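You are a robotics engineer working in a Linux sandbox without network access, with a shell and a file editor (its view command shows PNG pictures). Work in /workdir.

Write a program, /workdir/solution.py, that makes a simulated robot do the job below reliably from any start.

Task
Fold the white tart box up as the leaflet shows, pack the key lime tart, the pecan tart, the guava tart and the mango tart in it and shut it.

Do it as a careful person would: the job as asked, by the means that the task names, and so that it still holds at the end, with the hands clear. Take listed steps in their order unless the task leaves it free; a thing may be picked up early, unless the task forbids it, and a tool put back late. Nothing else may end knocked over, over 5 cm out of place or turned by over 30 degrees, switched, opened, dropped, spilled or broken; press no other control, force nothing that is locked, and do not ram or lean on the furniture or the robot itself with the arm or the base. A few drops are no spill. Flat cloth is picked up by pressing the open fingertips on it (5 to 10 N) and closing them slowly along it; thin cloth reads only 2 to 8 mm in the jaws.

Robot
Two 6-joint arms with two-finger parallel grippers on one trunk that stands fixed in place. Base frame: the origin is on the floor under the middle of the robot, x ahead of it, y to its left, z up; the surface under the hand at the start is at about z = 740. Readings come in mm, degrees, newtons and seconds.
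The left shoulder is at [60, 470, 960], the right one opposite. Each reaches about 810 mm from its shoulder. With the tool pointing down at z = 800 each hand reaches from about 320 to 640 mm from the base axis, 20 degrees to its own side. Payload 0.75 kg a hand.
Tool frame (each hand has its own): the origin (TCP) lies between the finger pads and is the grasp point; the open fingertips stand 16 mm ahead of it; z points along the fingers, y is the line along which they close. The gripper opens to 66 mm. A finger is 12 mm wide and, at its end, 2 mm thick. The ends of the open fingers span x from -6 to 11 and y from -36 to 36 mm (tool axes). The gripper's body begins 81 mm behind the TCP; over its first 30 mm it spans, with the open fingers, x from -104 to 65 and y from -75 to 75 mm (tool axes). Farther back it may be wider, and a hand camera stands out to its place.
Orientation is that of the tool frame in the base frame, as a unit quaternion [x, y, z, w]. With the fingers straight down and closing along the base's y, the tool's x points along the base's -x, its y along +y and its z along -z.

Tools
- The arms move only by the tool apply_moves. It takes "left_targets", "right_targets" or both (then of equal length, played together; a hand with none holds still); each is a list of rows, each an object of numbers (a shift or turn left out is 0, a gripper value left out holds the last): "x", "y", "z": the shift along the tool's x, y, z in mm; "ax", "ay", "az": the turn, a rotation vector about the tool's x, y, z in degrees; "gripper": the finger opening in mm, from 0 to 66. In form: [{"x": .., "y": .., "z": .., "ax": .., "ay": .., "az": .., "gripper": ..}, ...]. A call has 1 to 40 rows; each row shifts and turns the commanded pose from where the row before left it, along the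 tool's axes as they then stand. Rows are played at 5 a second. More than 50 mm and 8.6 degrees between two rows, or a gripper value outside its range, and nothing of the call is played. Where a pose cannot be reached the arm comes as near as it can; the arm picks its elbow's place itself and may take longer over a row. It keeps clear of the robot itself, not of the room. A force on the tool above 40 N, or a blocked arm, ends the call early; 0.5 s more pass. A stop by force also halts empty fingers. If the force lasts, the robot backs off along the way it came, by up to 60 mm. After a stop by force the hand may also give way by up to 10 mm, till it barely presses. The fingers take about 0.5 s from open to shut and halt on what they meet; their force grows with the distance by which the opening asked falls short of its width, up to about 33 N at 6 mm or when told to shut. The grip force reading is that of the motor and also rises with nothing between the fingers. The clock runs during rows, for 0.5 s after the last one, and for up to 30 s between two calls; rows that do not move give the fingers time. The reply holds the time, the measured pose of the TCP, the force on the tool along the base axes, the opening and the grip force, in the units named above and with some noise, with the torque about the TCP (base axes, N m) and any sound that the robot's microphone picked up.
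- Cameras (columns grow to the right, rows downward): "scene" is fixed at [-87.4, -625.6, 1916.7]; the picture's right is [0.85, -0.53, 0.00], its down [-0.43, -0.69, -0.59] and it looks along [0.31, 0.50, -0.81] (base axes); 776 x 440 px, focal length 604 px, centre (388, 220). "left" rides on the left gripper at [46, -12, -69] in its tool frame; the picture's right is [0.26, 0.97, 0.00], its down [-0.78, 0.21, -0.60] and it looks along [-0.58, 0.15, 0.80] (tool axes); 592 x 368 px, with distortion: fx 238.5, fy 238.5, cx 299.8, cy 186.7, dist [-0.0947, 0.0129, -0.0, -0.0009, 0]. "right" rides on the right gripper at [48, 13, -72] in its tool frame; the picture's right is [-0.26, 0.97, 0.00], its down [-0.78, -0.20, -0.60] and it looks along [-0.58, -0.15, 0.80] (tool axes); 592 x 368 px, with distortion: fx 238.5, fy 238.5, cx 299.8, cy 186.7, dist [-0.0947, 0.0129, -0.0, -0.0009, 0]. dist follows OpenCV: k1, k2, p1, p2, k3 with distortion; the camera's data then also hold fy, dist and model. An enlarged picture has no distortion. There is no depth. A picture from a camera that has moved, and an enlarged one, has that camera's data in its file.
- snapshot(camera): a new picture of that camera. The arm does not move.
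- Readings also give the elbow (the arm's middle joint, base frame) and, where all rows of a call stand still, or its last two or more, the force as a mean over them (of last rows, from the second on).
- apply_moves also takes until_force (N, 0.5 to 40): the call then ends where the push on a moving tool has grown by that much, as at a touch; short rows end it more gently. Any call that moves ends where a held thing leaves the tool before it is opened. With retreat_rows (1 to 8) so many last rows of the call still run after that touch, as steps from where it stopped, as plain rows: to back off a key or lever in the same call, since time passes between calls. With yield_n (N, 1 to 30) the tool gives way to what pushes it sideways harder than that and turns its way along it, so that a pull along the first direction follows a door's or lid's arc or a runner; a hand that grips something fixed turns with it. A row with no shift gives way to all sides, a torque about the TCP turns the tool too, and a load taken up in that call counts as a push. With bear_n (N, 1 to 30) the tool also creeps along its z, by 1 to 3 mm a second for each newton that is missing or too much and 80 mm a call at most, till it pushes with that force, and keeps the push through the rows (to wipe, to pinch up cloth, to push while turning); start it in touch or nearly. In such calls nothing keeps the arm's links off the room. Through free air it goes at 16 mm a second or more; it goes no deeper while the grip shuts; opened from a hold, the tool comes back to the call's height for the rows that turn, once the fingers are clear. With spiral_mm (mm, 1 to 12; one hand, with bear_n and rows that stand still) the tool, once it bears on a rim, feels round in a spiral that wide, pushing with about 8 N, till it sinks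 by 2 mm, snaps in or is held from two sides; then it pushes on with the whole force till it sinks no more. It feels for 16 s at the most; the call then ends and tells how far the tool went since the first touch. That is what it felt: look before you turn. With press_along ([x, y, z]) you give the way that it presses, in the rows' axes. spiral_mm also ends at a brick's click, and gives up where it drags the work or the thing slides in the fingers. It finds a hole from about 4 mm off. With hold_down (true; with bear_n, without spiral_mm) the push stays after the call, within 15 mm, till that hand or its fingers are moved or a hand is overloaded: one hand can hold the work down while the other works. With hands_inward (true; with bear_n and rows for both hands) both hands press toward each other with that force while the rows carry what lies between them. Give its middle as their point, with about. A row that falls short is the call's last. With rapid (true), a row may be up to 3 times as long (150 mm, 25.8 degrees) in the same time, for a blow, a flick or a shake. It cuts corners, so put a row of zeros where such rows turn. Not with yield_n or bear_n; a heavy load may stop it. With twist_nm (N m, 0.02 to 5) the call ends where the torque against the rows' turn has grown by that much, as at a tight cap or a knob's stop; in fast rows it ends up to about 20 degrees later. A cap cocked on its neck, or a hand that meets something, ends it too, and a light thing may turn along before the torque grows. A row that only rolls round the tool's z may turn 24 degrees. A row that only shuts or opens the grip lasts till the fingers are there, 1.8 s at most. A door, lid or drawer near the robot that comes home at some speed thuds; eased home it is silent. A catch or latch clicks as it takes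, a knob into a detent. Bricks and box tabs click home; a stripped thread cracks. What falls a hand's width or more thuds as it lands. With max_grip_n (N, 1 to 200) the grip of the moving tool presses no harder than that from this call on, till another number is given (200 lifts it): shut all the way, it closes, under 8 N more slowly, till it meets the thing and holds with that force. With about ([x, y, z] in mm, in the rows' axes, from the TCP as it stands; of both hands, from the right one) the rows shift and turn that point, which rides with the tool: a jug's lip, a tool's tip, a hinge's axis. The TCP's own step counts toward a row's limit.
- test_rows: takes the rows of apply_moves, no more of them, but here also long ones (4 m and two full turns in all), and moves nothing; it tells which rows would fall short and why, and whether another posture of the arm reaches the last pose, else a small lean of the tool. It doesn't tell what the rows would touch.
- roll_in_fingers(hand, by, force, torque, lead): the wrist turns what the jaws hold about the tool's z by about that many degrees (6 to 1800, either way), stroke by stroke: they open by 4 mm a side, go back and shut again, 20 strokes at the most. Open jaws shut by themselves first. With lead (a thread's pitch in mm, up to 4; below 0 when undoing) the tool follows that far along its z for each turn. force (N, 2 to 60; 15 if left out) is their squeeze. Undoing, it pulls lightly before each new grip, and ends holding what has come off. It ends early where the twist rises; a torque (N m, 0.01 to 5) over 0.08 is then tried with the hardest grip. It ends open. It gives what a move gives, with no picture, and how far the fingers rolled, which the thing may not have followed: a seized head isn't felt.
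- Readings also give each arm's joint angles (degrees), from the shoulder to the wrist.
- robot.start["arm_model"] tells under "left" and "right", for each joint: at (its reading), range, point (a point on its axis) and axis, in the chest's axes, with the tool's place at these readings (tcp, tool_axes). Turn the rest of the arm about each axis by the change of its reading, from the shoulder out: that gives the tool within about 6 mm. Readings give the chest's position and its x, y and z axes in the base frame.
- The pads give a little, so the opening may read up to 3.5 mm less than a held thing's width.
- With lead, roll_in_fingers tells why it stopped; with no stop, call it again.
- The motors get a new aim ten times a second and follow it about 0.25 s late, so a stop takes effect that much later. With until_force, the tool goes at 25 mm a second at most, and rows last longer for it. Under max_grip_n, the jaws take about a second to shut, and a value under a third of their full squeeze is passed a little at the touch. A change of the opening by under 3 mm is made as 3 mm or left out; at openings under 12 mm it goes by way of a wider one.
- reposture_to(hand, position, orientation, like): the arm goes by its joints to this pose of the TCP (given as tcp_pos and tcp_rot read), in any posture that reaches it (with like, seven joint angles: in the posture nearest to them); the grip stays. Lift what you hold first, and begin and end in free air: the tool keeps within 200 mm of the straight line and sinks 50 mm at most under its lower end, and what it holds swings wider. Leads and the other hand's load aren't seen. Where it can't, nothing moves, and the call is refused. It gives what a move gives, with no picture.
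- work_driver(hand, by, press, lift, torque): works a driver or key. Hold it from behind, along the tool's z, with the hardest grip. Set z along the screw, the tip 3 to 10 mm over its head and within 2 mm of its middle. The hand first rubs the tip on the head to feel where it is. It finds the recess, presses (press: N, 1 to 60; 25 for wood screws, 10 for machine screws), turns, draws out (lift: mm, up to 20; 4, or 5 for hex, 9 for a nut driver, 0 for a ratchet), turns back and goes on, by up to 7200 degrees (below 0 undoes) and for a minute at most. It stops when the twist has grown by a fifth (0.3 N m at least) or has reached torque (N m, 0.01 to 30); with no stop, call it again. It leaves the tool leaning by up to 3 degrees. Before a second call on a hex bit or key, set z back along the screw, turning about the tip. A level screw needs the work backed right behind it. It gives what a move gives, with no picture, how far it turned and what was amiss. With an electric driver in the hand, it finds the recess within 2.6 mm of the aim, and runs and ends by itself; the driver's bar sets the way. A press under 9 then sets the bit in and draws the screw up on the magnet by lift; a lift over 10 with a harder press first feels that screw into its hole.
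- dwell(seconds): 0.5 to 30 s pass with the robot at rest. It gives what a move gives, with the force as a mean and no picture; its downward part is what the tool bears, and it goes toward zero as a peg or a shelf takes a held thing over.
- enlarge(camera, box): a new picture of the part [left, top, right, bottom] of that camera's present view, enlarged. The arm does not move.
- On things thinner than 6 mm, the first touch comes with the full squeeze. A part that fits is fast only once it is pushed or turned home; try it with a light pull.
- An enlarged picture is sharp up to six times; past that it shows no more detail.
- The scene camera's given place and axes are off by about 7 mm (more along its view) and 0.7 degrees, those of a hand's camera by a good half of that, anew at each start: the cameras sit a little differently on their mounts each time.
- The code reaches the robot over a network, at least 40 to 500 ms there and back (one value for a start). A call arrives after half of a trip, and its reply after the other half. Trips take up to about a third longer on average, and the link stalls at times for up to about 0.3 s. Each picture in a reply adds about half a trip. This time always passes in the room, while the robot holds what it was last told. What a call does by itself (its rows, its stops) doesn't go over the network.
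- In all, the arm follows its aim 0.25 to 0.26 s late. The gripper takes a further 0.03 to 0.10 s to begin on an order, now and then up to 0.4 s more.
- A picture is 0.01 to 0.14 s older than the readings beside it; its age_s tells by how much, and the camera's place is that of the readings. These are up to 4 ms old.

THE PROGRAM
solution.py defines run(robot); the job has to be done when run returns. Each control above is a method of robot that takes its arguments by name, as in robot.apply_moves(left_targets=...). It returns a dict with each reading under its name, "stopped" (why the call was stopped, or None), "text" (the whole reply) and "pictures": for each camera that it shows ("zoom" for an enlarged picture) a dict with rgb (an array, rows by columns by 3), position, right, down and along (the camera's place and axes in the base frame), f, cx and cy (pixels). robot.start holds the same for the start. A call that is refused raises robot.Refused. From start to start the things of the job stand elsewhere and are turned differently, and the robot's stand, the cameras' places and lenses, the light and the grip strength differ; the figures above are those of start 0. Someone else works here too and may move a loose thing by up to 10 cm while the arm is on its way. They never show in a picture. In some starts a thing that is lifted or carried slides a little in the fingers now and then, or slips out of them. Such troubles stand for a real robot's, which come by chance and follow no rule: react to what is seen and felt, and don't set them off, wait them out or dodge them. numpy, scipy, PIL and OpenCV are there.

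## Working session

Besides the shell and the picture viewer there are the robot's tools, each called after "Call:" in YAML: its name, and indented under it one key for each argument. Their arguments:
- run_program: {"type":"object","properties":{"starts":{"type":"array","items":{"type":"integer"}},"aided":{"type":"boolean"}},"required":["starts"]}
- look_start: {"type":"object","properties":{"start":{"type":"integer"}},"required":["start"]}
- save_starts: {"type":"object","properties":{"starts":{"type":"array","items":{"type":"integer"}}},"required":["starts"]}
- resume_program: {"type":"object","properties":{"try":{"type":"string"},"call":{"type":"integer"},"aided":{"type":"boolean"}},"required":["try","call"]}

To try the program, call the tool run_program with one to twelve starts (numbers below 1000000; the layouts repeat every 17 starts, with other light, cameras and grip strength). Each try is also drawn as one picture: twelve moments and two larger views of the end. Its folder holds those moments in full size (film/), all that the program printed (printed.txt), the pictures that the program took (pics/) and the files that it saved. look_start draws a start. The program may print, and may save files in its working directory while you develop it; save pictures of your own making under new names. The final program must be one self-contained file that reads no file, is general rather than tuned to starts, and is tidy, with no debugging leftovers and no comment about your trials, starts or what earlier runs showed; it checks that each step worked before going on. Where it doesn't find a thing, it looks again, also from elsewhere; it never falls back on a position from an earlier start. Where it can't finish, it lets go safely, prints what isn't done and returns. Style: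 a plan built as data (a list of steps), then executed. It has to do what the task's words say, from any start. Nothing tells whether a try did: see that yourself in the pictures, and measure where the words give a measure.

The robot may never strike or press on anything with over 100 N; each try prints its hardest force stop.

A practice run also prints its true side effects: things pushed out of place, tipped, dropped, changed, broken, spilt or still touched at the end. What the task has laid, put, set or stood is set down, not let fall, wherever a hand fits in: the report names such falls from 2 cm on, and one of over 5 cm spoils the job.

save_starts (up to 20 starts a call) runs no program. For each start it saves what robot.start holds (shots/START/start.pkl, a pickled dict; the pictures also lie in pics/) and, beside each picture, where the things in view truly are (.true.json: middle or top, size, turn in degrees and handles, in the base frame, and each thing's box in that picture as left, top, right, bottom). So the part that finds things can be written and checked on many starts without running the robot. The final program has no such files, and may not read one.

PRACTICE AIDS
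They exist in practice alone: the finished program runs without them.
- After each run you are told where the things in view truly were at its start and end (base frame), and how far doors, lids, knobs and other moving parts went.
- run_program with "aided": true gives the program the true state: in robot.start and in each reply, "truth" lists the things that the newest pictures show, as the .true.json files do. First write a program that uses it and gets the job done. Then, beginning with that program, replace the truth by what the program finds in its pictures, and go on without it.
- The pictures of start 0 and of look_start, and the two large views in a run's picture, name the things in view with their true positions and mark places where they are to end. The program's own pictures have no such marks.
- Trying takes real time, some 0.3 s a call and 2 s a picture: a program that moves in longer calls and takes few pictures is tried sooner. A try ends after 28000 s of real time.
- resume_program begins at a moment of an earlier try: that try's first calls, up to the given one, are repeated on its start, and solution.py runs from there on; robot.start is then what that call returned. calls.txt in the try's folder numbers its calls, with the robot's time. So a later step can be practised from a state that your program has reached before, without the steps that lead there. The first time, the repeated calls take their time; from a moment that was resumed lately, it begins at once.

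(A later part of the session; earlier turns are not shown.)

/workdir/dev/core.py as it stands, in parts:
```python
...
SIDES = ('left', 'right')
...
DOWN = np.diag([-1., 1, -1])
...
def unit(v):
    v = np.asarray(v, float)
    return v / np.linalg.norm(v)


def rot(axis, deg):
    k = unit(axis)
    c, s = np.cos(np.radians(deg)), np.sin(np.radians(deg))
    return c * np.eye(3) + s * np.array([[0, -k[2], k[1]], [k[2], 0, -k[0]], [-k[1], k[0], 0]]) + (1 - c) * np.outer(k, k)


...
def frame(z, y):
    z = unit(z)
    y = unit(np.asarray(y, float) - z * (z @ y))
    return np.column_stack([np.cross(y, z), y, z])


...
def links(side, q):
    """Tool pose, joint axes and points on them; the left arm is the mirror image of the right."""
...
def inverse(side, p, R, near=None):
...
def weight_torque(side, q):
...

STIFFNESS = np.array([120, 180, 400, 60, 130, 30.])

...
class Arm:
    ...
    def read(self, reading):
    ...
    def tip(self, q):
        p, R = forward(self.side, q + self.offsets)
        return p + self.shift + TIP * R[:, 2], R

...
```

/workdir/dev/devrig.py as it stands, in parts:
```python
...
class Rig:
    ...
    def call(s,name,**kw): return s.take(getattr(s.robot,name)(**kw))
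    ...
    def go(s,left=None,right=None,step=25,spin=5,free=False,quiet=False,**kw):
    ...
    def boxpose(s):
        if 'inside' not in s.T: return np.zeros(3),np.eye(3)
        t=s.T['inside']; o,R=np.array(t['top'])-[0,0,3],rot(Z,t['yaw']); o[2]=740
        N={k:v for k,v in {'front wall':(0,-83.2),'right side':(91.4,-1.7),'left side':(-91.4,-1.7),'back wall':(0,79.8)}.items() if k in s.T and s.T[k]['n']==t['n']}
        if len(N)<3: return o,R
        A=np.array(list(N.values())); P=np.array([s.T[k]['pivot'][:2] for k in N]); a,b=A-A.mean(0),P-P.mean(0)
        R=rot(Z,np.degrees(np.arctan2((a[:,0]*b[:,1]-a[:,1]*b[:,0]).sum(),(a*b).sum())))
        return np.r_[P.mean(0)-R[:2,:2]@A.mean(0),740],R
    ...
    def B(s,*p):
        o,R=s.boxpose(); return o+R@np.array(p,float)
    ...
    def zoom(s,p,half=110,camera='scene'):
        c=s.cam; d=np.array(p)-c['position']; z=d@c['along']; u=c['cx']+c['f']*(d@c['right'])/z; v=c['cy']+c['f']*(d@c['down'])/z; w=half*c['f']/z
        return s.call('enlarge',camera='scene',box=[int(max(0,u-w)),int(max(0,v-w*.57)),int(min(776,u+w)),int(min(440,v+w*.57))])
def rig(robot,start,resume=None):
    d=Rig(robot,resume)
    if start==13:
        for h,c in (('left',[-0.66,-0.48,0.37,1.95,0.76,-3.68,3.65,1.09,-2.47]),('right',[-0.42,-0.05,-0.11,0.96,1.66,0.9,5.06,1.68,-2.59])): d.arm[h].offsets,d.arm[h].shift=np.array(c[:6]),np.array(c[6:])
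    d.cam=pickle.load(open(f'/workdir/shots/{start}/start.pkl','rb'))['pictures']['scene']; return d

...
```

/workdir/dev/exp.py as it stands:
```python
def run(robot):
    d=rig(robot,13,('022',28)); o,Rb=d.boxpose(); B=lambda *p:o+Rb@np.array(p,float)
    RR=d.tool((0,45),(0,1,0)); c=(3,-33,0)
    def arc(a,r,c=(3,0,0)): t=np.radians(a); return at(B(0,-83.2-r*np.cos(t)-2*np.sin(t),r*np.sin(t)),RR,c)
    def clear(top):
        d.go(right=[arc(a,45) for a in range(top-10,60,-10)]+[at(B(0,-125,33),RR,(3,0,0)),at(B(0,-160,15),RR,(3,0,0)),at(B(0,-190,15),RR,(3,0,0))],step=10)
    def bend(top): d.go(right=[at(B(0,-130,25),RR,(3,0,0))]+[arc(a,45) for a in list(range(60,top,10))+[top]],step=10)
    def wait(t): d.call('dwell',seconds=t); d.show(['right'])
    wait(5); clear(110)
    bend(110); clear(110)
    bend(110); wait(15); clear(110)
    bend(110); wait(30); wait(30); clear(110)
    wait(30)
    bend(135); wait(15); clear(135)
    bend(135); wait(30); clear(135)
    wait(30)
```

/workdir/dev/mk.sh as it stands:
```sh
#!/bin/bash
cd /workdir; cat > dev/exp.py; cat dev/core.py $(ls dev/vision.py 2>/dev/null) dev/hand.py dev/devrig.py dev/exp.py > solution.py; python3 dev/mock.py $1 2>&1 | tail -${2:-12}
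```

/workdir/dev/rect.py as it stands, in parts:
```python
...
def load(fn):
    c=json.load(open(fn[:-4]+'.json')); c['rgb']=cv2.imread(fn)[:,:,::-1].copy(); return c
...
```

Call:
resume_program:
  try: "022_start13"
  call: 28
  aided: true

```text
start 13: the program ran to its end; ended at 300 s after 19 calls; force stops 0; side effects: tart box back is still touched; picture: runs/023_start13/film.png
truly, at the start (base frame, mm): white tart box middle [410.0, 72.0, 741.0], turned -7.0 degrees; key lime tart middle [544.0, -239.0, 754.0], turned 113.0 degrees; white tart box inside top [410.0, 74.0, 743.0], turned -7.0 degrees; pecan tart middle [511.0, -164.0, 754.0], turned 138.0 degrees; guava tart middle [469.0, -272.0, 754.0], turned 163.0 degrees; mango tart middle [436.0, -196.0, 754.0], turned -172.0 degrees; small baking tin middle [490.0, -218.0, 744.0], turned 113.0 degrees; white tart box left side middle [292.0, 87.0, 741.0], turned to 0.0 degrees (shut 90.0, open 0.0); white tart box left front ear middle [279.0, -20.0, 741.0], turned to -0.0 degrees (shut 90.0, open 0.0); white tart box left back ear middle [306.0, 194.0, 741.0], turned to 0.0 degrees (shut 90.0, open 0.0); white tart box inner wall middle [389.0, -94.0, 741.0], turned to -0.0 degrees (shut 90.0, open 0.0); white tart box front wall middle [396.0, -35.0, 741.0], turned to -0.0 degrees (shut 90.0, open 0.0); white tart box wall top middle [392.0, -65.0, 741.0], turned to -0.0 degrees (shut 90.0, open 0.0); white tart box back wall middle [423.0, 180.0, 741.0], turned to -0.0 degrees (shut 90.0, open 0.0); white tart box left lid wing middle [330.0, 299.0, 741.0], turned to 0.0 degrees (shut 90.0, open 0.0); white tart box right front ear middle [513.0, -49.0, 741.0],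 turned to -0.0 degrees (shut 90.0, open 0.0)
truly, at the end (base frame, mm): white tart box middle [384.0, 88.0, 742.0], turned -5.0 degrees; key lime tart middle [544.0, -239.0, 754.0], turned 113.0 degrees; white tart box inside top [384.0, 89.0, 743.0], turned -5.0 degrees; pecan tart middle [511.0, -164.0, 754.0], turned 138.0 degrees; guava tart middle [469.0, -272.0, 754.0], turned 163.0 degrees; mango tart middle [436.0, -196.0, 754.0], turned -172.0 degrees; white tart box back wall middle [393.0, 196.0, 741.0], turned to -0.0 degrees (shut 90.0, open 0.0); white tart box lid middle [402.0, 298.0, 742.0], turned to 0.3 degrees (shut 90.0, open 0.0); white tart box wall top middle [376.0, -3.0, 797.0], turned to 1.2 degrees (shut 90.0, open 0.0); white tart box front wall middle [376.0, 2.0, 768.0], turned to 80.5 degrees (shut 90.0, open 0.0); white tart box inner wall middle [376.0, -6.0, 826.0], turned to 1.3 degrees (shut 90.0, open 0.0); white tart box left back ear middle [276.0, 205.0, 742.0], turned to 1.2 degrees (shut 90.0, open 0.0); white tart box right back ear middle [511.0, 185.0, 742.0], turned to 1.2 degrees (shut 90.0, open 0.0); white tart box left lid wing middle [295.0, 311.0, 742.0], turned to 0.0 degrees (shut 90.0, open 0.0); white tart box right lid wing middle [509.0, 292.0, 742.0], turned to 0.0 degrees (shut 90.0, open 0.0); white tart box right front ear middle [492.0, -30.0, 742.0], turned to -0.0 degrees (shut 90.0, open 0.0)
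truly, parts that move: white tart box left side turns from 90 (shut) to 0 (open) degrees: 0 at the start, 0 to 0 on the way, 0 at the end; white tart box left front ear turns from 90 (shut) to 0 (open) degrees: -0 at the start, -0 to -0 on the way, -0 at the end; white tart box left back ear turns from 90 (shut) to 0 (open) degrees: 0 at the start, 0 to 1.3 on the way, 1.2 at the end; white tart box inner wall turns from 90 (shut) to 0 (open) degrees: -0 at the start, -0 to 6.4 on the way, 1.3 at the end; white tart box front wall turns from 90 (shut) to 0 (open) degrees: -0 at the start, -0 to 136.2 on the way, 80.5 at the end; white tart box wall top turns from 90 (shut) to 0 (open) degrees: -0 at the start, -0 to 7.8 on the way, 1.2 at the end; white tart box back wall turns from 90 (shut) to 0 (open) degrees: -0 at the start, -0 to -0 on the way, -0 at the end; white tart box left lid wing turns from 90 (shut) to 0 (open) degrees: 0 at the start, 0 to 0 on the way, 0 at the end
.3 rbe=1.2 lid=0.3
#31 t=77.0 R [  4.2 -70.4  42.9] e=[ 1.1 -0.8  0.7] F=[-2.6 -5.6  3.2] w=0.0 | box 382,89,1 -5 t0 lbe=1.3 iw=1.3 fw=105.7 wt=1.3 rbe=1.3 lid=0.3
#32 t=80.8 R [   3.3 -189.    15.8] e=[0.3 1.  0.8] F=[ 4.8  4.7 -4.7] w=0.0 | box 382,89,1 -5 t0 lbe=1.3 iw=1.3 fw=60.7 wt=1.3 rbe=1.3 lid=0.3
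#33 t=84.7 R [  4.1 -71.6  42.7] e=[ 0.9 -2.   0.4] F=[-4.3 -7.5  4. ] w=0.0 | box 382,89,1 -5 t0 lbe=1.3 iw=1.3 fw=104.7 wt=1.3 rbe=1.3 lid=0.3
#34 t=100.6 R [  5.  -69.3  42.5] e=[2.  0.3 0.2] F=[-2.5 -5.4  3.3] w=0.0 | box 382,88,1 -5 t0 lbe=1.3 iw=1.3 fw=107.5 wt=1.3 rbe=1.3 lid=0.3
#35 t=104.3 R [   2.2 -190.    14.4] e=[ 0.2  0.  -0.6] F=[ 4.9  3.4 -5.2] w=0.0 | box 382,88,1 -5 t0 lbe=1.3 iw=1.3 fw=61.5 wt=1.3 rbe=1.3 lid=0.3
#36 t=108.3 R [  2.  -72.5  42.3] e=[-0.3 -2.7  0. ] F=[-4.7 -8.6  3.1] w=0.0 | box 382,88,1 -5 t0 lbe=1.3 iw=1.3 fw=104.0 wt=1.3 rbe=1.3 lid=0.3
#37 t=139.2 R [  3.3 -69.9  41.4] e=[ 1.3 -0.2 -0.9] F=[-1.9 -4.3  2.8] w=0.0 | box 383,88,1 -5 t0 lbe=1.3 iw=1.3 fw=107.8 wt=1.3 rbe=1.3 lid=0.3
#38 t=170.1 R [  3.  -70.2  39.6] e=[ 1.  -0.5 -2.7] F=[-0.6 -2.7  1.7] w=0.0 | box 383,88,1 -5 t0 lbe=1.3 iw=1.3 fw=108.2 wt=1.3 rbe=1.3 lid=0.3
#39 t=173.8 R [   2.6 -189.5   15.3] e=[0.7 0.5 0.3] F=[ 5.2  4.2 -5.4] w=0.0 | box 383,88,1 -5 t0 lbe=1.3 iw=1.3 fw=62.4 wt=1.3 rbe=1.3 lid=0.3
#40 t=204.6 R [   2.7 -190.2   19.9] e=[ 0.7 -0.1  4.9] F=[ 2.5  2.1 -3.5] w=0.0 | box 383,88,1 -5 t0 lbe=1.3 iw=1.3 fw=62.4 wt=1.3 rbe=1.3 lid=0.3
#41 t=209.3 R [  3.1 -55.   33.2] e=[ 0.9 -2.2  1.4] F=[-4.8 -8.7  3.9] w=0.0 | box 383,88,1 -5 t0 lbe=1.3 iw=1.3 fw=130.5 wt=1.3 rbe=1.3 lid=0.3
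#42 t=225.1 R [  2.2 -53.5  31.8] e=[ 1.2 -0.6 -0. ] F=[-2.5 -5.3  3.3] w=0.0 | box 383,88,1 -5 t0 lbe=1.3 iw=1.3 fw=133.4 wt=1.3 rbe=1.3 lid=0.3
#43 t=229.5 R [   0.9 -189.7   16. ] e=[-0.1  0.5  1. ] F=[ 3.8  3.7 -5.3] w=0.0 | box 383,88,1 -5 t0 lbe=1.3 iw=1.3 fw=78.6 wt=1.3 rbe=1.2 lid=0.3
#44 t=234.0 R [  1.7 -54.1  31.9] e=[ 0.6 -1.2  0.1] F=[-5.  -8.   3.5] w=0.0 | box 383,88,1 -5 t0 lbe=1.3 iw=1.3 fw=132.6 wt=1.3 rbe=1.2 lid=0.3
#45 t=264.9 R [  1.9 -52.2  30. ] e=[ 1.   0.7 -1.9] F=[-2.2 -4.4  2.7] w=0.0 | box 384,88,1 -5 t0 lbe=1.2 iw=1.3 fw=136.2 wt=1.2 rbe=1.2 lid=0.3
#46 t=269.2 R [   2.  -189.2   15.7] e=[1.  0.9 0.7] F=[ 4.6  4.2 -5.3] w=0.0 | box 384,88,1 -5 t0 lbe=1.2 iw=1.3 fw=80.5 wt=1.2 rbe=1.2 lid=0.3
#47 t=300.1 R [   1.7 -189.2   20.1] e=[ 0.8 -0.   5.1] F=[ 2.4  2.  -3.5] w=0.0 | box 384,88,1 -5 t0 lbe=1.2 iw=1.3 fw=80.5 wt=1.2 rbe=1.2 lid=0.3
```

```bash
cd /workdir; cat > dev/fitk.py <<'E'
import sys,pickle,glob
exec(open('/workdir/dev/core.py').read())
D={h:[] for h in SIDES}
for run in sys.argv[1:]:
    st=pickle.load(open(glob.glob(f'/workdir/runs/{run}_*/states.pkl')[0],'rb')); prev={}
    for n in sorted(st):
        a,T=pickle.loads(st[n])
        for h in SIDES:
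            A=a[h]
            if 'moment' not in A: continue
            p,R,ax,pt=links(h,A['q_read']); tau=np.cross(ax,p-pt)@A['force']/1000+ax@A['moment']
            dq=inverse(h,*A['aim'],A['q_read'])-A['q_read']
            D[h].append(np.r_[tau,dq,weight_torque(h,A['q_read'])])
np.set_printoptions(precision=2,suppress=True,linewidth=160)
for h in SIDES:
    d=np.unique(np.round(D[h],4),axis=0); print(h,len(d))
    for j in range(6):
        A=np.c_[d[:,j],np.ones(len(d))]
        if j in(1,2): A=np.c_[A,d[:,12+j]]
        r=least_squares(lambda x:A@x-d[:,6+j],np.zeros(A.shape[1]),loss='soft_l1',f_scale=0.05)
        print(j,'K',round(-57.3/r.x[0],1),r.x,'res',np.round(np.median(np.abs(r.fun)),3),'tau range',d[:,j].min(),d[:,j].max())
E
python3 dev/fitk.py 019 021 023
```

```text
left 47
0 K 487.7 [-0.12 -0.03] res 0.055 tau range -0.5567 1.0539
1 K 341.1 [-0.17 -2.95  0.45] res 0.055 tau range -9.3125 -0.0136
2 K 414.1 [-0.14 -0.1   0.07] res 0.036 tau range -3.278 2.1444
3 K -94.8 [ 0.6  -1.37] res 0.27 tau range -0.335 0.9074
4 K 86.0 [-0.67  0.79] res 0.092 tau range 1.2387 2.774
5 K 16.5 [-3.48  0.51] res 0.437 tau range -0.0622 0.4454
right 47
0 K 212.9 [-0.27  0.02] res 0.213 tau range -2.1761 0.7096
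1 K 86.9 [-0.66 -3.56  0.34] res 0.259 tau range -1.7285 3.9836
2 K 203.6 [-0.28 -0.3   0.04] res 0.193 tau range -2.565 4.1298
3 K 51.5 [-1.11 -0.48] res 0.31 tau range -0.8853 0.3568
4 K 1119.0 [-0.05  0.13] res 0.141 tau range -1.6716 1.5305
5 K 12.5 [-4.57  0.34] res 0.284 tau range -0.0711 0.0945
```

```bash
cd /workdir; cat > dev/fitk.py <<'E'
import sys,pickle,glob
exec(open('/workdir/dev/core.py').read())
D=[]
for run in sys.argv[1:]:
    st=pickle.load(open(glob.glob(f'/workdir/runs/{run}_*/states.pkl')[0],'rb')); prev={}
    for n in sorted(st):
        a,T=pickle.loads(st[n])
        for h in SIDES:
            A=a[h]
            if 'moment' not in A: continue
            p,R,ax,pt=links(h,A['q_read']); tau=np.cross(ax,p-pt)@A['force']/1000+ax@A['moment']
            v=np.r_[tau,inverse(h,*A['aim'],A['q_read'])-A['q_read'],weight_torque(h,A['q_read'])]
            if h in prev and np.abs(v-prev[h]).max()>1e-6: D.append(v-prev[h])
            prev[h]=v
np.set_printoptions(precision=2,suppress=True,linewidth=160)
d=np.unique(np.round(D,4),axis=0); print(len(d))
for j in range(6):
    A=d[:,[j,12+j]] if j in (1,2,4) else d[:,[j]]
    r=least_squares(lambda x:A@x-d[:,6+j],np.zeros(A.shape[1]),loss='cauchy',f_scale=0.05)
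    print(j,'K',round(-57.3/r.x[0],1),r.x,'res',np.round(np.median(np.abs(r.fun)),3),'tau rms',d[:,j].std().round(2))
E
python3 dev/fitk.py 019 020 021 022 023
```

```text
148
0 K -8665.0 [0.01] res 0.057 tau rms 0.84
1 K -4467.9 [ 0.01 -0.11] res 0.043 tau rms 2.25
2 K 195.9 [-0.29 -0.16] res 0.094 tau rms 2.0
3 K 223.0 [-0.26] res 0.166 tau rms 0.37
4 K 519.0 [-0.11  0.32] res 0.071 tau rms 0.81
5 K 350.7 [-0.16] res 0.168 tau rms 0.08
```

```bash
cd /workdir; cat >> dev/fitk.py <<'E'
st=pickle.load(open(glob.glob(f'/workdir/runs/022_*/states.pkl')[0],'rb'))
for n in range(11,43):
    A=pickle.loads(st[n])[0]['right']; h='right'
    p,R,ax,pt=links(h,A['q_read']); tau=np.cross(ax,p-pt)@A['force']/1000+ax@A['moment']
    print(n,tau,inverse(h,*A['aim'],A['q_read'])-A['q_read'],A['way'])
E
python3 dev/fitk.py 019 020 021 022 023 | tail -32
```

```text
11 [-0.84  2.04  0.39 -0.37 -0.48 -0.05] [ 0.34 -2.97  0.23  0.43 -0.34  0.01] [-1.   -1.    0.4  -0.49  1.   -1.  ]
12 [-0.16  0.09 -2.57 -0.07 -1.67 -0.04] [-0.04 -2.54  0.87  0.11 -0.24 -0.08] [-1. -1.  1.  1. -1. -1.]
13 [-0.61  1.31 -1.36  0.13 -0.73 -0.03] [-0.14 -2.17  0.55  0.4  -0.23 -0.3 ] [-1.   -1.    1.    1.   -0.98 -1.  ]
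14 [ 0.34 -1.67 -0.74  0.15  0.28  0.01] [-0.06  0.12  0.02 -0.85 -0.1   0.69] [-1.    1.   -0.77  1.   -1.   -1.  ]
15 [-0.7  -1.22  2.01 -0.32  0.72  0.05] [ 0.43  0.24 -0.4   0.86 -0.14 -0.94] [ 1.  1. -1. -1. -1.  1.]
16 [-0.7  -1.22  2.01 -0.32  0.72  0.05] [ 0.43  0.24 -0.4   0.86 -0.14 -0.94] [ 1.  1. -1. -1. -1.  1.]
17 [-1.03  1.63 -1.4   0.11 -1.1  -0.07] [ 0.23 -2.26 -0.09 -0.41  0.07  0.7 ] [-1. -1.  1.  1.  1. -1.]
18 [-0.48  2.75  2.54 -0.41 -0.12  0.03] [ 0.42 -2.26 -0.88 -0.04  0.11  0.22] [ 1. -1. -1. -1.  1.  1.]
19 [-0.97  2.31  1.42 -0.39 -0.29 -0.06] [ 0.4  -2.33 -0.74  0.44  0.03 -0.26] [ 1. -1. -1. -1.  1.  1.]
20 [-0.62  3.21  3.04 -0.52  0.16  0.07] [ 0.35 -2.37 -0.76  0.31  0.16 -0.24] [ 1. -1. -1. -1.  1.  1.]
21 [ 0.11  0.76  2.91 -0.51  0.7  -0.  ] [ 0.37  0.01 -0.95 -0.41  0.07  0.65] [ 1.  1. -1. -1.  1.  1.]
22 [-0.06 -1.63 -1.6   0.29  0.1  -0.05] [-0.21  0.28 -0.11 -1.35  0.21  1.25] [-1.  1.  1.  1.  1. -1.]
23 [ 0.71 -0.66  1.53 -0.27  0.76  0.03] [ 0.38  0.1  -0.73 -0.43 -0.35  0.49] [ 1.  1. -1. -1. -1.  1.]
24 [-0.5   0.07  2.71 -0.42  0.65  0.05] [ 0.35  0.02 -0.7   0.1   0.06 -0.1 ] [ 1.  1. -1. -1. -1.  1.]
25 [-0.55  1.28 -1.27  0.22 -0.82 -0.07] [-0.3  -1.91  0.23 -0.67  0.21  0.4 ] [-1. -1.  1.  1.  1. -1.]
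26 [-0.68  1.2  -0.99  0.19 -0.81 -0.04] [-0.2  -1.86  0.13 -0.61  0.    0.42] [-1. -1.  1.  1.  1. -1.]
27 [-0.58  1.54 -0.63  0.13 -0.78 -0.01] [-0.18 -1.84  0.08 -0.65 -0.01  0.47] [-1. -1.  1.  1.  1. -1.]
28 [-0.35 -0.09  2.29 -0.38  0.55  0.01] [ 0.19  0.24 -0.9  -0.28  0.17  0.42] [ 1.  1. -1. -1. -1.  1.]
29 [-0.57  1.76 -1.31  0.23 -0.96  0.03] [-0.34 -2.11  0.21  0.22  0.58 -0.67] [-1. -1.  1.  1.  1. -1.]
30 [-0.94  1.14 -1.17  0.26 -0.9  -0.01] [-0.31 -1.95  0.31 -0.81  0.31  0.44] [-1. -1.  1.  1.  1. -1.]
31 [-0.63 -1.04  1.76 -0.25  0.63  0.03] [ 0.31  0.32 -0.96 -0.67  0.19  0.66] [ 1.  1. -1. -1. -1.  1.]
32 [-0.6   1.02 -1.74  0.24 -0.98 -0.04] [-0.35 -2.13  0.14 -0.07  0.65 -0.22] [-1. -1.  1.  1.  1. -1.]
33 [-0.47  1.31 -1.15  0.21 -0.78 -0.05] [-0.34 -1.85  0.09 -0.87  0.42  0.54] [-1. -1.  1.  1.  1. -1.]
34 [-1.03 -4.33  3.1  -0.51  1.59 -0.01] [ 0.47  0.92 -1.12  0.46 -0.11 -0.1 ] [ 1.  1. -1.  1. -1.  1.]
35 [-0.77  1.94 -1.08  0.14 -1.05 -0.02] [-0.31 -2.17  0.2  -0.78  0.71  0.52] [-1. -1.  1.  1.  1. -1.]
36 [-0.32  1.51 -1.01  0.19 -0.8  -0.05] [-0.25 -2.06  0.22 -0.84  0.15  0.42] [-1. -1.  1.  1.  1. -1.]
37 [-0.78 -2.37 -0.35 -0.08  0.11 -0.09] [0. 0. 0. 0. 0. 0.] [ 1.  1. -1.  1. -1. -1.]
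38 [-0.51  1.76 -1.09  0.12 -0.94 -0.05] [-0.4  -1.33  0.18 -0.26  0.23  0.15] [-1. -1.  1.  1.  1. -1.]
39 [-0.27  0.91 -1.59  0.31 -0.67 -0.03] [-0.29 -1.3   0.46  0.03  0.01 -0.22] [-1. -1.  1.  1.  1. -1.]
40 [-0.98 -7.41 -0.98  0.12  1.21 -0.03] [ 0.35  2.39 -0.28  0.56 -0.5  -0.99] [ 1.  1. -1.  1. -1. -1.]
41 [-0.66  2.22 -0.17  0.05 -0.88  0.03] [-0.38 -1.14 -0.08  0.05  0.32 -0.08] [-1. -1.  1.  1.  1. -1.]
42 [-0.47  1.17 -1.51  0.34 -0.77 -0.  ] [-0.45 -1.41  0.33 -0.8   0.07  0.44] [-1. -1.  1.  1.  1. -1.]
```

```bash
cd /workdir; sed -i 's/STIFFNESS = np.array(\[120, 180, 400, 60, 130, 30.\])/STIFFNESS = np.array([130, 190, 280, 60, 130, 30.])/' dev/core.py; dev/mk.sh <<'E'
def run(robot):
    d=rig(robot,13,('013',8)); o,Rb=d.boxpose(); B=lambda *p:o+Rb@np.array(p,float)
    C=np.array([(-3,33,0),(9,33,0.)])
    def edge(x,z,roll,yaw,scoop,F=None,g=None):
        R=rot(Y,scoop)@rot(X,-roll)@frame(-Z,X); R=rot(Z,-yaw)@R; c=C@R.T
        return (B(x-c[:,0].min(),60-c[:,1].mean(),z-c[:,2].min()),Rb@R,g,None if F is None else Rb@np.array(F,float))
    d.go(left=[edge(154,10,-2,10,5)],step=8,free=True)
    d.go(left=[edge(152,0,-2,10,5),edge(152,0,-2,10,5,(0,0,-3))],step=4)
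    d.go(left=[edge(144,0,-2,10,5,(0,0,-3))]+[edge(144,0,-2,10,5,(-f,0,-3)) for f in (2,4,6)],step=3)
    for r in (8,16,25): d.go(left=[edge(144,0,r,10,5,(-6,0,-3))],spin=3)
    d.call('snapshot',camera='left')
    for y in (0,-8,-15): d.go(left=[edge(144,0,25,y,5,(-6,0,-3))],spin=3)
    d.call('snapshot',camera='left')
    for a in (10,15,20,30,40,50):
        t=np.radians(a); d.go(left=[edge(91.4+52.8*np.cos(t),52.8*np.sin(t)-5-a/8,25,-10,10,(-5,0,0))],step=3,spin=3)
    d.call('snapshot',camera='left')
E
```

```text
mock ok 22 s
```

```bash
cd /workdir; sed -i 's/for y in (0,-8,-15): d.go(left=\[edge(144,0,25,y,5,(-6,0,-3))\],spin=3)/for y,s in ((2,8),(-3,12),(-6,16)): d.go(left=[edge(143.5,0,25,y,s,(-6,0,-3))],spin=3)/; s/-5-a\/8,25,-10,10,/-5-a\/8,25,-6,16,/' dev/exp.py; cp dev/exp.py /tmp/e.py; dev/mk.sh < /tmp/e.py
```

```text
mock ok 21 s
```

Call:
resume_program:
  try: "013_start13"
  call: 8
  aided: true

```text
start 13: the program ran to its end; ended at 44 s after 18 calls; force stops 0; side effects: tart box is still touched; tart box right side is still touched; picture: runs/024_start13/film.png
truly, at the start (base frame, mm): white tart box middle [410.0, 72.0, 741.0], turned -7.0 degrees; key lime tart middle [544.0, -239.0, 754.0], turned 113.0 degrees; white tart box inside top [410.0, 74.0, 743.0], turned -7.0 degrees; pecan tart middle [511.0, -164.0, 754.0], turned 138.0 degrees; guava tart middle [469.0, -272.0, 754.0], turned 163.0 degrees; mango tart middle [436.0, -196.0, 754.0], turned -172.0 degrees; small baking tin middle [490.0, -218.0, 744.0], turned 113.0 degrees; white tart box left side middle [292.0, 87.0, 741.0], turned to 0.0 degrees (shut 90.0, open 0.0); white tart box left front ear middle [279.0, -20.0, 741.0],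 turned to -0.0 degrees (shut 90.0, open 0.0); white tart box left back ear middle [306.0, 194.0, 741.0], turned to 0.0 degrees (shut 90.0, open 0.0); white tart box inner wall middle [389.0, -94.0, 741.0], turned to -0.0 degrees (shut 90.0, open 0.0); white tart box front wall middle [396.0, -35.0, 741.0], turned to -0.0 degrees (shut 90.0, open 0.0); white tart box wall top middle [392.0, -65.0, 741.0], turned to -0.0 degrees (shut 90.0, open 0.0); white tart box back wall middle [423.0, 180.0, 741.0], turned to -0.0 degrees (shut 90.0, open 0.0); white tart box left lid wing middle [330.0, 299.0, 741.0], turned to 0.0 degrees (shut 90.0, open 0.0); white tart box right front ear middle [513.0, -49.0, 741.0], turned to -0.0 degrees (shut 90.0, open 0.0)
truly, at the end (base frame, mm): white tart box middle [377.0, 93.0, 741.0], turned -5.0 degrees; key lime tart middle [544.0, -239.0, 754.0], turned 113.0 degrees; white tart box inside top [377.0, 94.0, 743.0], turned -5.0 degrees; pecan tart middle [511.0, -164.0, 754.0], turned 138.0 degrees; guava tart middle [469.0, -272.0, 754.0], turned 163.0 degrees; mango tart middle [436.0, -196.0, 754.0], turned -172.0 degrees; white tart box right back ear middle [496.0, 190.0, 760.0], turned to 0.0 degrees (shut 90.0, open 0.0); white tart box right side middle [487.0, 83.0, 760.0], turned to 44.5 degrees (shut 90.0, open 0.0); white tart box front wall middle [368.0, -15.0, 742.0], turned to 0.0 degrees (shut 90.0, open 0.0); white tart box wall top middle [365.0, -45.0, 742.0], turned to 0.0 degrees (shut 90.0, open 0.0); white tart box right front ear middle [478.0, -24.0, 760.0], turned to 0.0 degrees (shut 90.0, open 0.0); white tart box back wall middle [387.0, 200.0, 741.0], turned to 0.0 degrees (shut 90.0, open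 0.0); white tart box inner wall middle [363.0, -74.0, 742.0], turned to 0.0 degrees (shut 90.0, open 0.0); white tart box left side middle [259.0, 103.0, 742.0], turned to 0.0 degrees (shut 90.0, open 0.0); white tart box left front ear middle [250.0, -4.0, 742.0], turned to 0.0 degrees (shut 90.0, open 0.0); white tart box right lid wing middle [503.0, 297.0, 742.0], turned to 0.0 degrees (shut 90.0, open 0.0)
truly, parts that move: white tart box left side turns from 90 (shut) to 0 (open) degrees: 0 at the start, 0 to 0 on the way, 0 at the end; white tart box left front ear turns from 90 (shut) to 0 (open) degrees: -0 at the start, -0 to -0 on the way, 0 at the end; white tart box left back ear turns from 90 (shut) to 0 (open) degrees: 0 at the start, 0 to 0 on the way, 0 at the end; white tart box inner wall turns from 90 (shut) to 0 (open) degrees: -0 at the start, -0 to -0 on the way, 0 at the end; white tart box front wall turns from 90 (shut) to 0 (open) degrees: -0 at the start, -0 to -0 on the way, 0 at the end; white tart box wall top turns from 90 (shut) to 0 (open) degrees: -0 at the start, -0 to -0 on the way, 0 at the end; white tart box back wall turns from 90 (shut) to 0 (open) degrees: -0 at the start, -0 to -0 on the way, 0 at the end; white tart box left lid wing turns from 90 (shut) to 0 (open) degrees: 0 at the start, 0 to 0 on the way, 0 at the end
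#9 t=20.3 L [122.4  62.2  11.5] e=[ 0.2 -0.6 -1.5] F=[-11.3   8.9   2.2] w=65.9 | box 378,92,0 -5 t0 
#10 t=22.0 L [121.1  61.6   2.8] e=[ 0.7 -0.6 -0.2] F=[ 5.8 -4.8 11.1] w=65.7 | box 378,92,0 -5 t0 
#11 t=24.3 L [113.   62.6   3.1] e=[0.7 0.4 0.1] F=[11.  -2.2 -2.6] w=65.9 | box 378,92,0 -5 t0 
#12 t=26.1 L [112.7  62.9   4.5] e=[0.5 0.9 0.4] F=[16.1 -6.2 -0.4] w=65.9 | box 378,92,0 -5 t0 rs=1.6
#13 t=27.6 L [112.9  63.1   5.7] e=[0.4 1.1 0.4] F=[17.1 -7.  -1.5] w=65.9 | box 378,92,0 -5 t0 rs=3.4
#14 t=29.2 L [112.8  63.1   7. ] e=[0.3 0.9 0.3] F=[14.  -4.2 -3.6] w=65.9 | box 378,92,0 -5 t0 rs=5.1
#16 t=31.3 L [111.9  58.7   8.8] e=[0.4 1.1 0.4] F=[16.9 -4.9 -0.4] w=65.9 | box 378,92,0 -5 t0 rs=5.1
#17 t=32.8 L [113.1  55.6  11.1] e=[0.2 0.9 0.5] F=[-5.6  6.6  8.8] w=65.9 | box 378,92,0 -5 t0 rs=4.9
#18 t=34.0 L [114.6  53.9  13.2] e=[0.3 0.8 0.5] F=[-4.7  6.2  8.7] w=65.9 | box 378,92,0 -5 t0 rs=4.8
#20 t=35.7 L [114.2  54.   13.7] e=[ 0.   0.9 -2. ] F=[12.3 -3.7 -5.4] w=65.9 | box 378,92,0 -5 t0 rs=4.7
#21 t=37.0 L [113.7  54.1  16.3] e=[ 0.5  0.9 -3.2] F=[13.1 -4.5 -6.3] w=65.9 | box 377,92,0 -5 t0 rs=7.7
#22 t=38.4 L [112.9  54.1  20.3] e=[ 1.1  0.9 -3. ] F=[19.2 -7.2 -6.9] w=65.9 | box 377,92,0 -5 t0 rs=12.0
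#23 t=39.9 L [111.6  53.6  27.8] e=[ 2.9  1.  -2.6] F=[18.9 -6.2 -6.7] w=65.9 | box 377,93,0 -5 t0 rs=20.3
#24 t=41.4 L [105.9  54.   38.8] e=[2.5 1.3 2.1] F=[19.3 -4.6 -1.7] w=65.9 | box 377,93,0 -5 t0 rs=34.0
#25 t=43.0 L [100.   53.8  45.8] e=[3.1 1.  3.9] F=[18.4 -5.  -1.2] w=65.9 | box 377,93,0 -5 t0 rs=44.0
```

```bash
cd /workdir; dev/mk.sh <<'E'
def run(robot):
    d=rig(robot,13,('011',5)); P=np.array([440,40,900.]); ray=unit(P-d.cam['position']); z=unit(np.cross(ray,Z)); z=z*np.sign(z[0]); z=unit(z-0.35*unit(Z-ray*ray[2]))
    d.go(right=[((300,-400,950),DOWN)],left=[((380,150,900),DOWN)])
    for k,y in enumerate((np.cross(z,ray),ray)):
        R=frame(z,y)
        if R[2,0]>0.3 or (k==1 and R[:,0]@np.cross(z,ray)>0): R=R@rot(Z,180)
        d.go(left=[(P,R,66)],spin=7); d.zoom(P-z*70,125)
        pickle.dump(d.arm['left'].tip(d.arm['left'].q_read),open(f'p{k}.pkl','wb'))
E
```

```text
                                                                           ~~~~~~~~^^^
  File "/workdir/solution.py", line 406, in run
    d.go(left=[(P,R,66)],spin=7); d.zoom(P-z*70,125)
    ~~~~^^^^^^^^^^^^^^^^^^^^^^^^
  File "/workdir/solution.py", line 343, in go
    P={h:s.arm[h].rows(v+[v[-1]]*(n-len(v))) for h,v in P.items()}
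         ~~~~~~~~~~~~~^^^^^^^^^^^^^^^^^^^^^^
  File "/workdir/solution.py", line 154, in rows
    new = self.joints(tip, Q, q)
  File "/workdir/solution.py", line 147, in joints
    raise Unreachable(f'{self.side} hand cannot reach {np.round(tip)} {q}')
<run_path>.Unreachable: left hand cannot reach [428.  62. 900.] [  49.6   19.6  118.5 -177.5   20.1  135.9]
```

Call:
resume_program:
  try: "011_start13"
  call: 5
  aided: true

```text
start 13: the program crashed; ended at 13 s after 1 calls; force stops 0; side effects: none; picture: runs/025_start13/film.png
truly, at the start (base frame, mm): white tart box middle [410.0, 72.0, 741.0], turned -7.0 degrees; key lime tart middle [544.0, -239.0, 754.0], turned 113.0 degrees; white tart box inside top [410.0, 74.0, 743.0], turned -7.0 degrees; pecan tart middle [511.0, -164.0, 754.0], turned 138.0 degrees; guava tart middle [469.0, -272.0, 754.0], turned 163.0 degrees; mango tart middle [436.0, -196.0, 754.0], turned -172.0 degrees; small baking tin middle [490.0, -218.0, 744.0], turned 113.0 degrees; white tart box left side middle [292.0, 87.0, 741.0], turned to 0.0 degrees (shut 90.0, open 0.0); white tart box left front ear middle [279.0, -20.0, 741.0], turned to -0.0 degrees (shut 90.0, open 0.0); white tart box left back ear middle [306.0, 194.0, 741.0], turned to 0.0 degrees (shut 90.0, open 0.0); white tart box inner wall middle [389.0, -94.0, 741.0], turned to -0.0 degrees (shut 90.0, open 0.0); white tart box front wall middle [396.0, -35.0, 741.0], turned to -0.0 degrees (shut 90.0, open 0.0); white tart box wall top middle [392.0, -65.0, 741.0], turned to -0.0 degrees (shut 90.0, open 0.0); white tart box back wall middle [423.0, 180.0, 741.0], turned to -0.0 degrees (shut 90.0, open 0.0); white tart box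 left lid wing middle [330.0, 299.0, 741.0], turned to 0.0 degrees (shut 90.0, open 0.0); white tart box right front ear middle [513.0, -49.0, 741.0], turned to -0.0 degrees (shut 90.0, open 0.0)
truly, at the end (base frame, mm): white tart box middle [378.0, 92.0, 742.0], turned -5.0 degrees; key lime tart middle [544.0, -239.0, 754.0], turned 113.0 degrees; white tart box inside top [378.0, 94.0, 743.0], turned -5.0 degrees; pecan tart middle [511.0, -164.0, 754.0], turned 138.0 degrees; guava tart middle [469.0, -272.0, 754.0], turned 163.0 degrees; mango tart middle [436.0, -196.0, 754.0], turned -172.0 degrees; white tart box back wall middle [388.0, 200.0, 741.0], turned to 0.0 degrees (shut 90.0, open 0.0); white tart box left back ear middle [270.0, 210.0, 742.0], turned to 0.0 degrees (shut 90.0, open 0.0); white tart box left side middle [260.0, 103.0, 742.0], turned to 0.0 degrees (shut 90.0, open 0.0); white tart box right back ear middle [505.0, 188.0, 742.0], turned to 0.0 degrees (shut 90.0, open 0.0); white tart box right side middle [495.0, 81.0, 742.0], turned to 0.0 degrees (shut 90.0, open 0.0); white tart box lid middle [398.0, 302.0, 741.0], turned to -0.0 degrees (shut 90.0, open 0.0); white tart box front wall middle [368.0, -16.0, 742.0], turned to -0.0 degrees (shut 90.0, open 0.0); white tart box left lid wing middle [291.0, 316.0, 742.0], turned to 0.0 degrees (shut 90.0, open 0.0); white tart box right lid wing middle [505.0, 296.0, 742.0], turned to 0.0 degrees (shut 90.0, open 0.0); white tart box wall top middle [365.0, -45.0, 741.0], turned to 0.0 degrees (shut 90.0, open 0.0)
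truly, parts that move: white tart box left side turns from 90 (shut) to 0 (open) degrees: 0 at the start, 0 to 0 on the way, 0 at the end; white tart box left front ear turns from 90 (shut) to 0 (open) degrees: -0 at the start, -0 to -0 on the way, -0 at the end; white tart box left back ear turns from 90 (shut) to 0 (open) degrees: 0 at the start, 0 to 0 on the way, 0 at the end; white tart box inner wall turns from 90 (shut) to 0 (open) degrees: -0 at the start, -0 to -0 on the way, -0 at the end; white tart box front wall turns from 90 (shut) to 0 (open) degrees: -0 at the start, -0 to -0 on the way, -0 at the end; white tart box wall top turns from 90 (shut) to 0 (open) degrees: -0 at the start, -0 to -0 on the way, 0 at the end; white tart box back wall turns from 90 (shut) to 0 (open) degrees: -0 at the start, -0 to -0 on the way, 0 at the end; white tart box left lid wing turns from 90 (shut) to 0 (open) degrees: 0 at the start, 0 to 0 on the way, 0 at the end
#6 t=13.3 L [ -3.2  56.3 159.4] e=[ 0.1  0.  -0.6] F=[ 0.4  0.1 -3.5] w=65.9 R [ -30.5 -499.2  210.9] e=[-0.2 -0.3  0.9] F=[5.5 2.5 0. ] w=65.9 | box 378,92,1 -5 t0 
Traceback (most recent call last):
  File "solution.py", line 406, in run
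    d.go(left=[(P,R,66)],spin=7); d.zoom(P-z*70,125)
    ~~~~^^^^^^^^^^^^^^^^^^^^^^^^
  File "solution.py", line 343, in go
    P={h:s.arm[h].rows(v+[v[-1]]*(n-len(v))) for h,v in P.items()}
         ~~~~~~~~~~~~~^^^^^^^^^^^^^^^^^^^^^^
  File "solution.py", line 154, in rows
    new = self.joints(tip, Q, q)
  File "solution.py", line 147, in joints
    raise Unreachable(f'{self.side} hand cannot reach {np.round(tip)} {q}')
<run_path>.Unreachable: left hand cannot reach [428.  62. 900.] [  49.6   19.6  118.5 -177.5   20.1  135.9]
```

```bash
cd /workdir; ls; ls dev; ls runs | tail -30; wc -l dev/*.py
```

```text
__pycache__
dev
pics
runs
shots
solution.py
start0
cal.py
cal2.py
cal3.py
cal4.py
chk.py
core.py
devrig.py
exp.py
fing.py
fitj.py
fitj2.py
fitk.py
hand.py
last.sh
lib0.py
mk.sh
mock.py
mont.py
plot.py
rect.py
vision.py
002_start13
003_start13
004_start13
005_start13
005_start6
006_start13
007_start13
008_start13
009_start13
010_start13
010_start6
011_start13
012_start13
013_start13
014_start13
015_start13
016_start13
017_start13
018_start13
019_start13
020_start13
021_start13
022_start13
023_start13
024_start13
025_start13
   36 dev/cal.py
   30 dev/cal2.py
   39 dev/cal3.py
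   36 dev/cal4.py
   23 dev/chk.py
  169 dev/core.py
   90 dev/devrig.py
    8 dev/exp.py
   18 dev/fing.py
   25 dev/fitj.py
   30 dev/fitj2.py
   25 dev/fitk.py
   30 dev/hand.py
   93 dev/lib0.py
   39 dev/mock.py
   10 dev/mont.py
   16 dev/plot.py
   26 dev/rect.py
  110 dev/vision.py
  853 total
```

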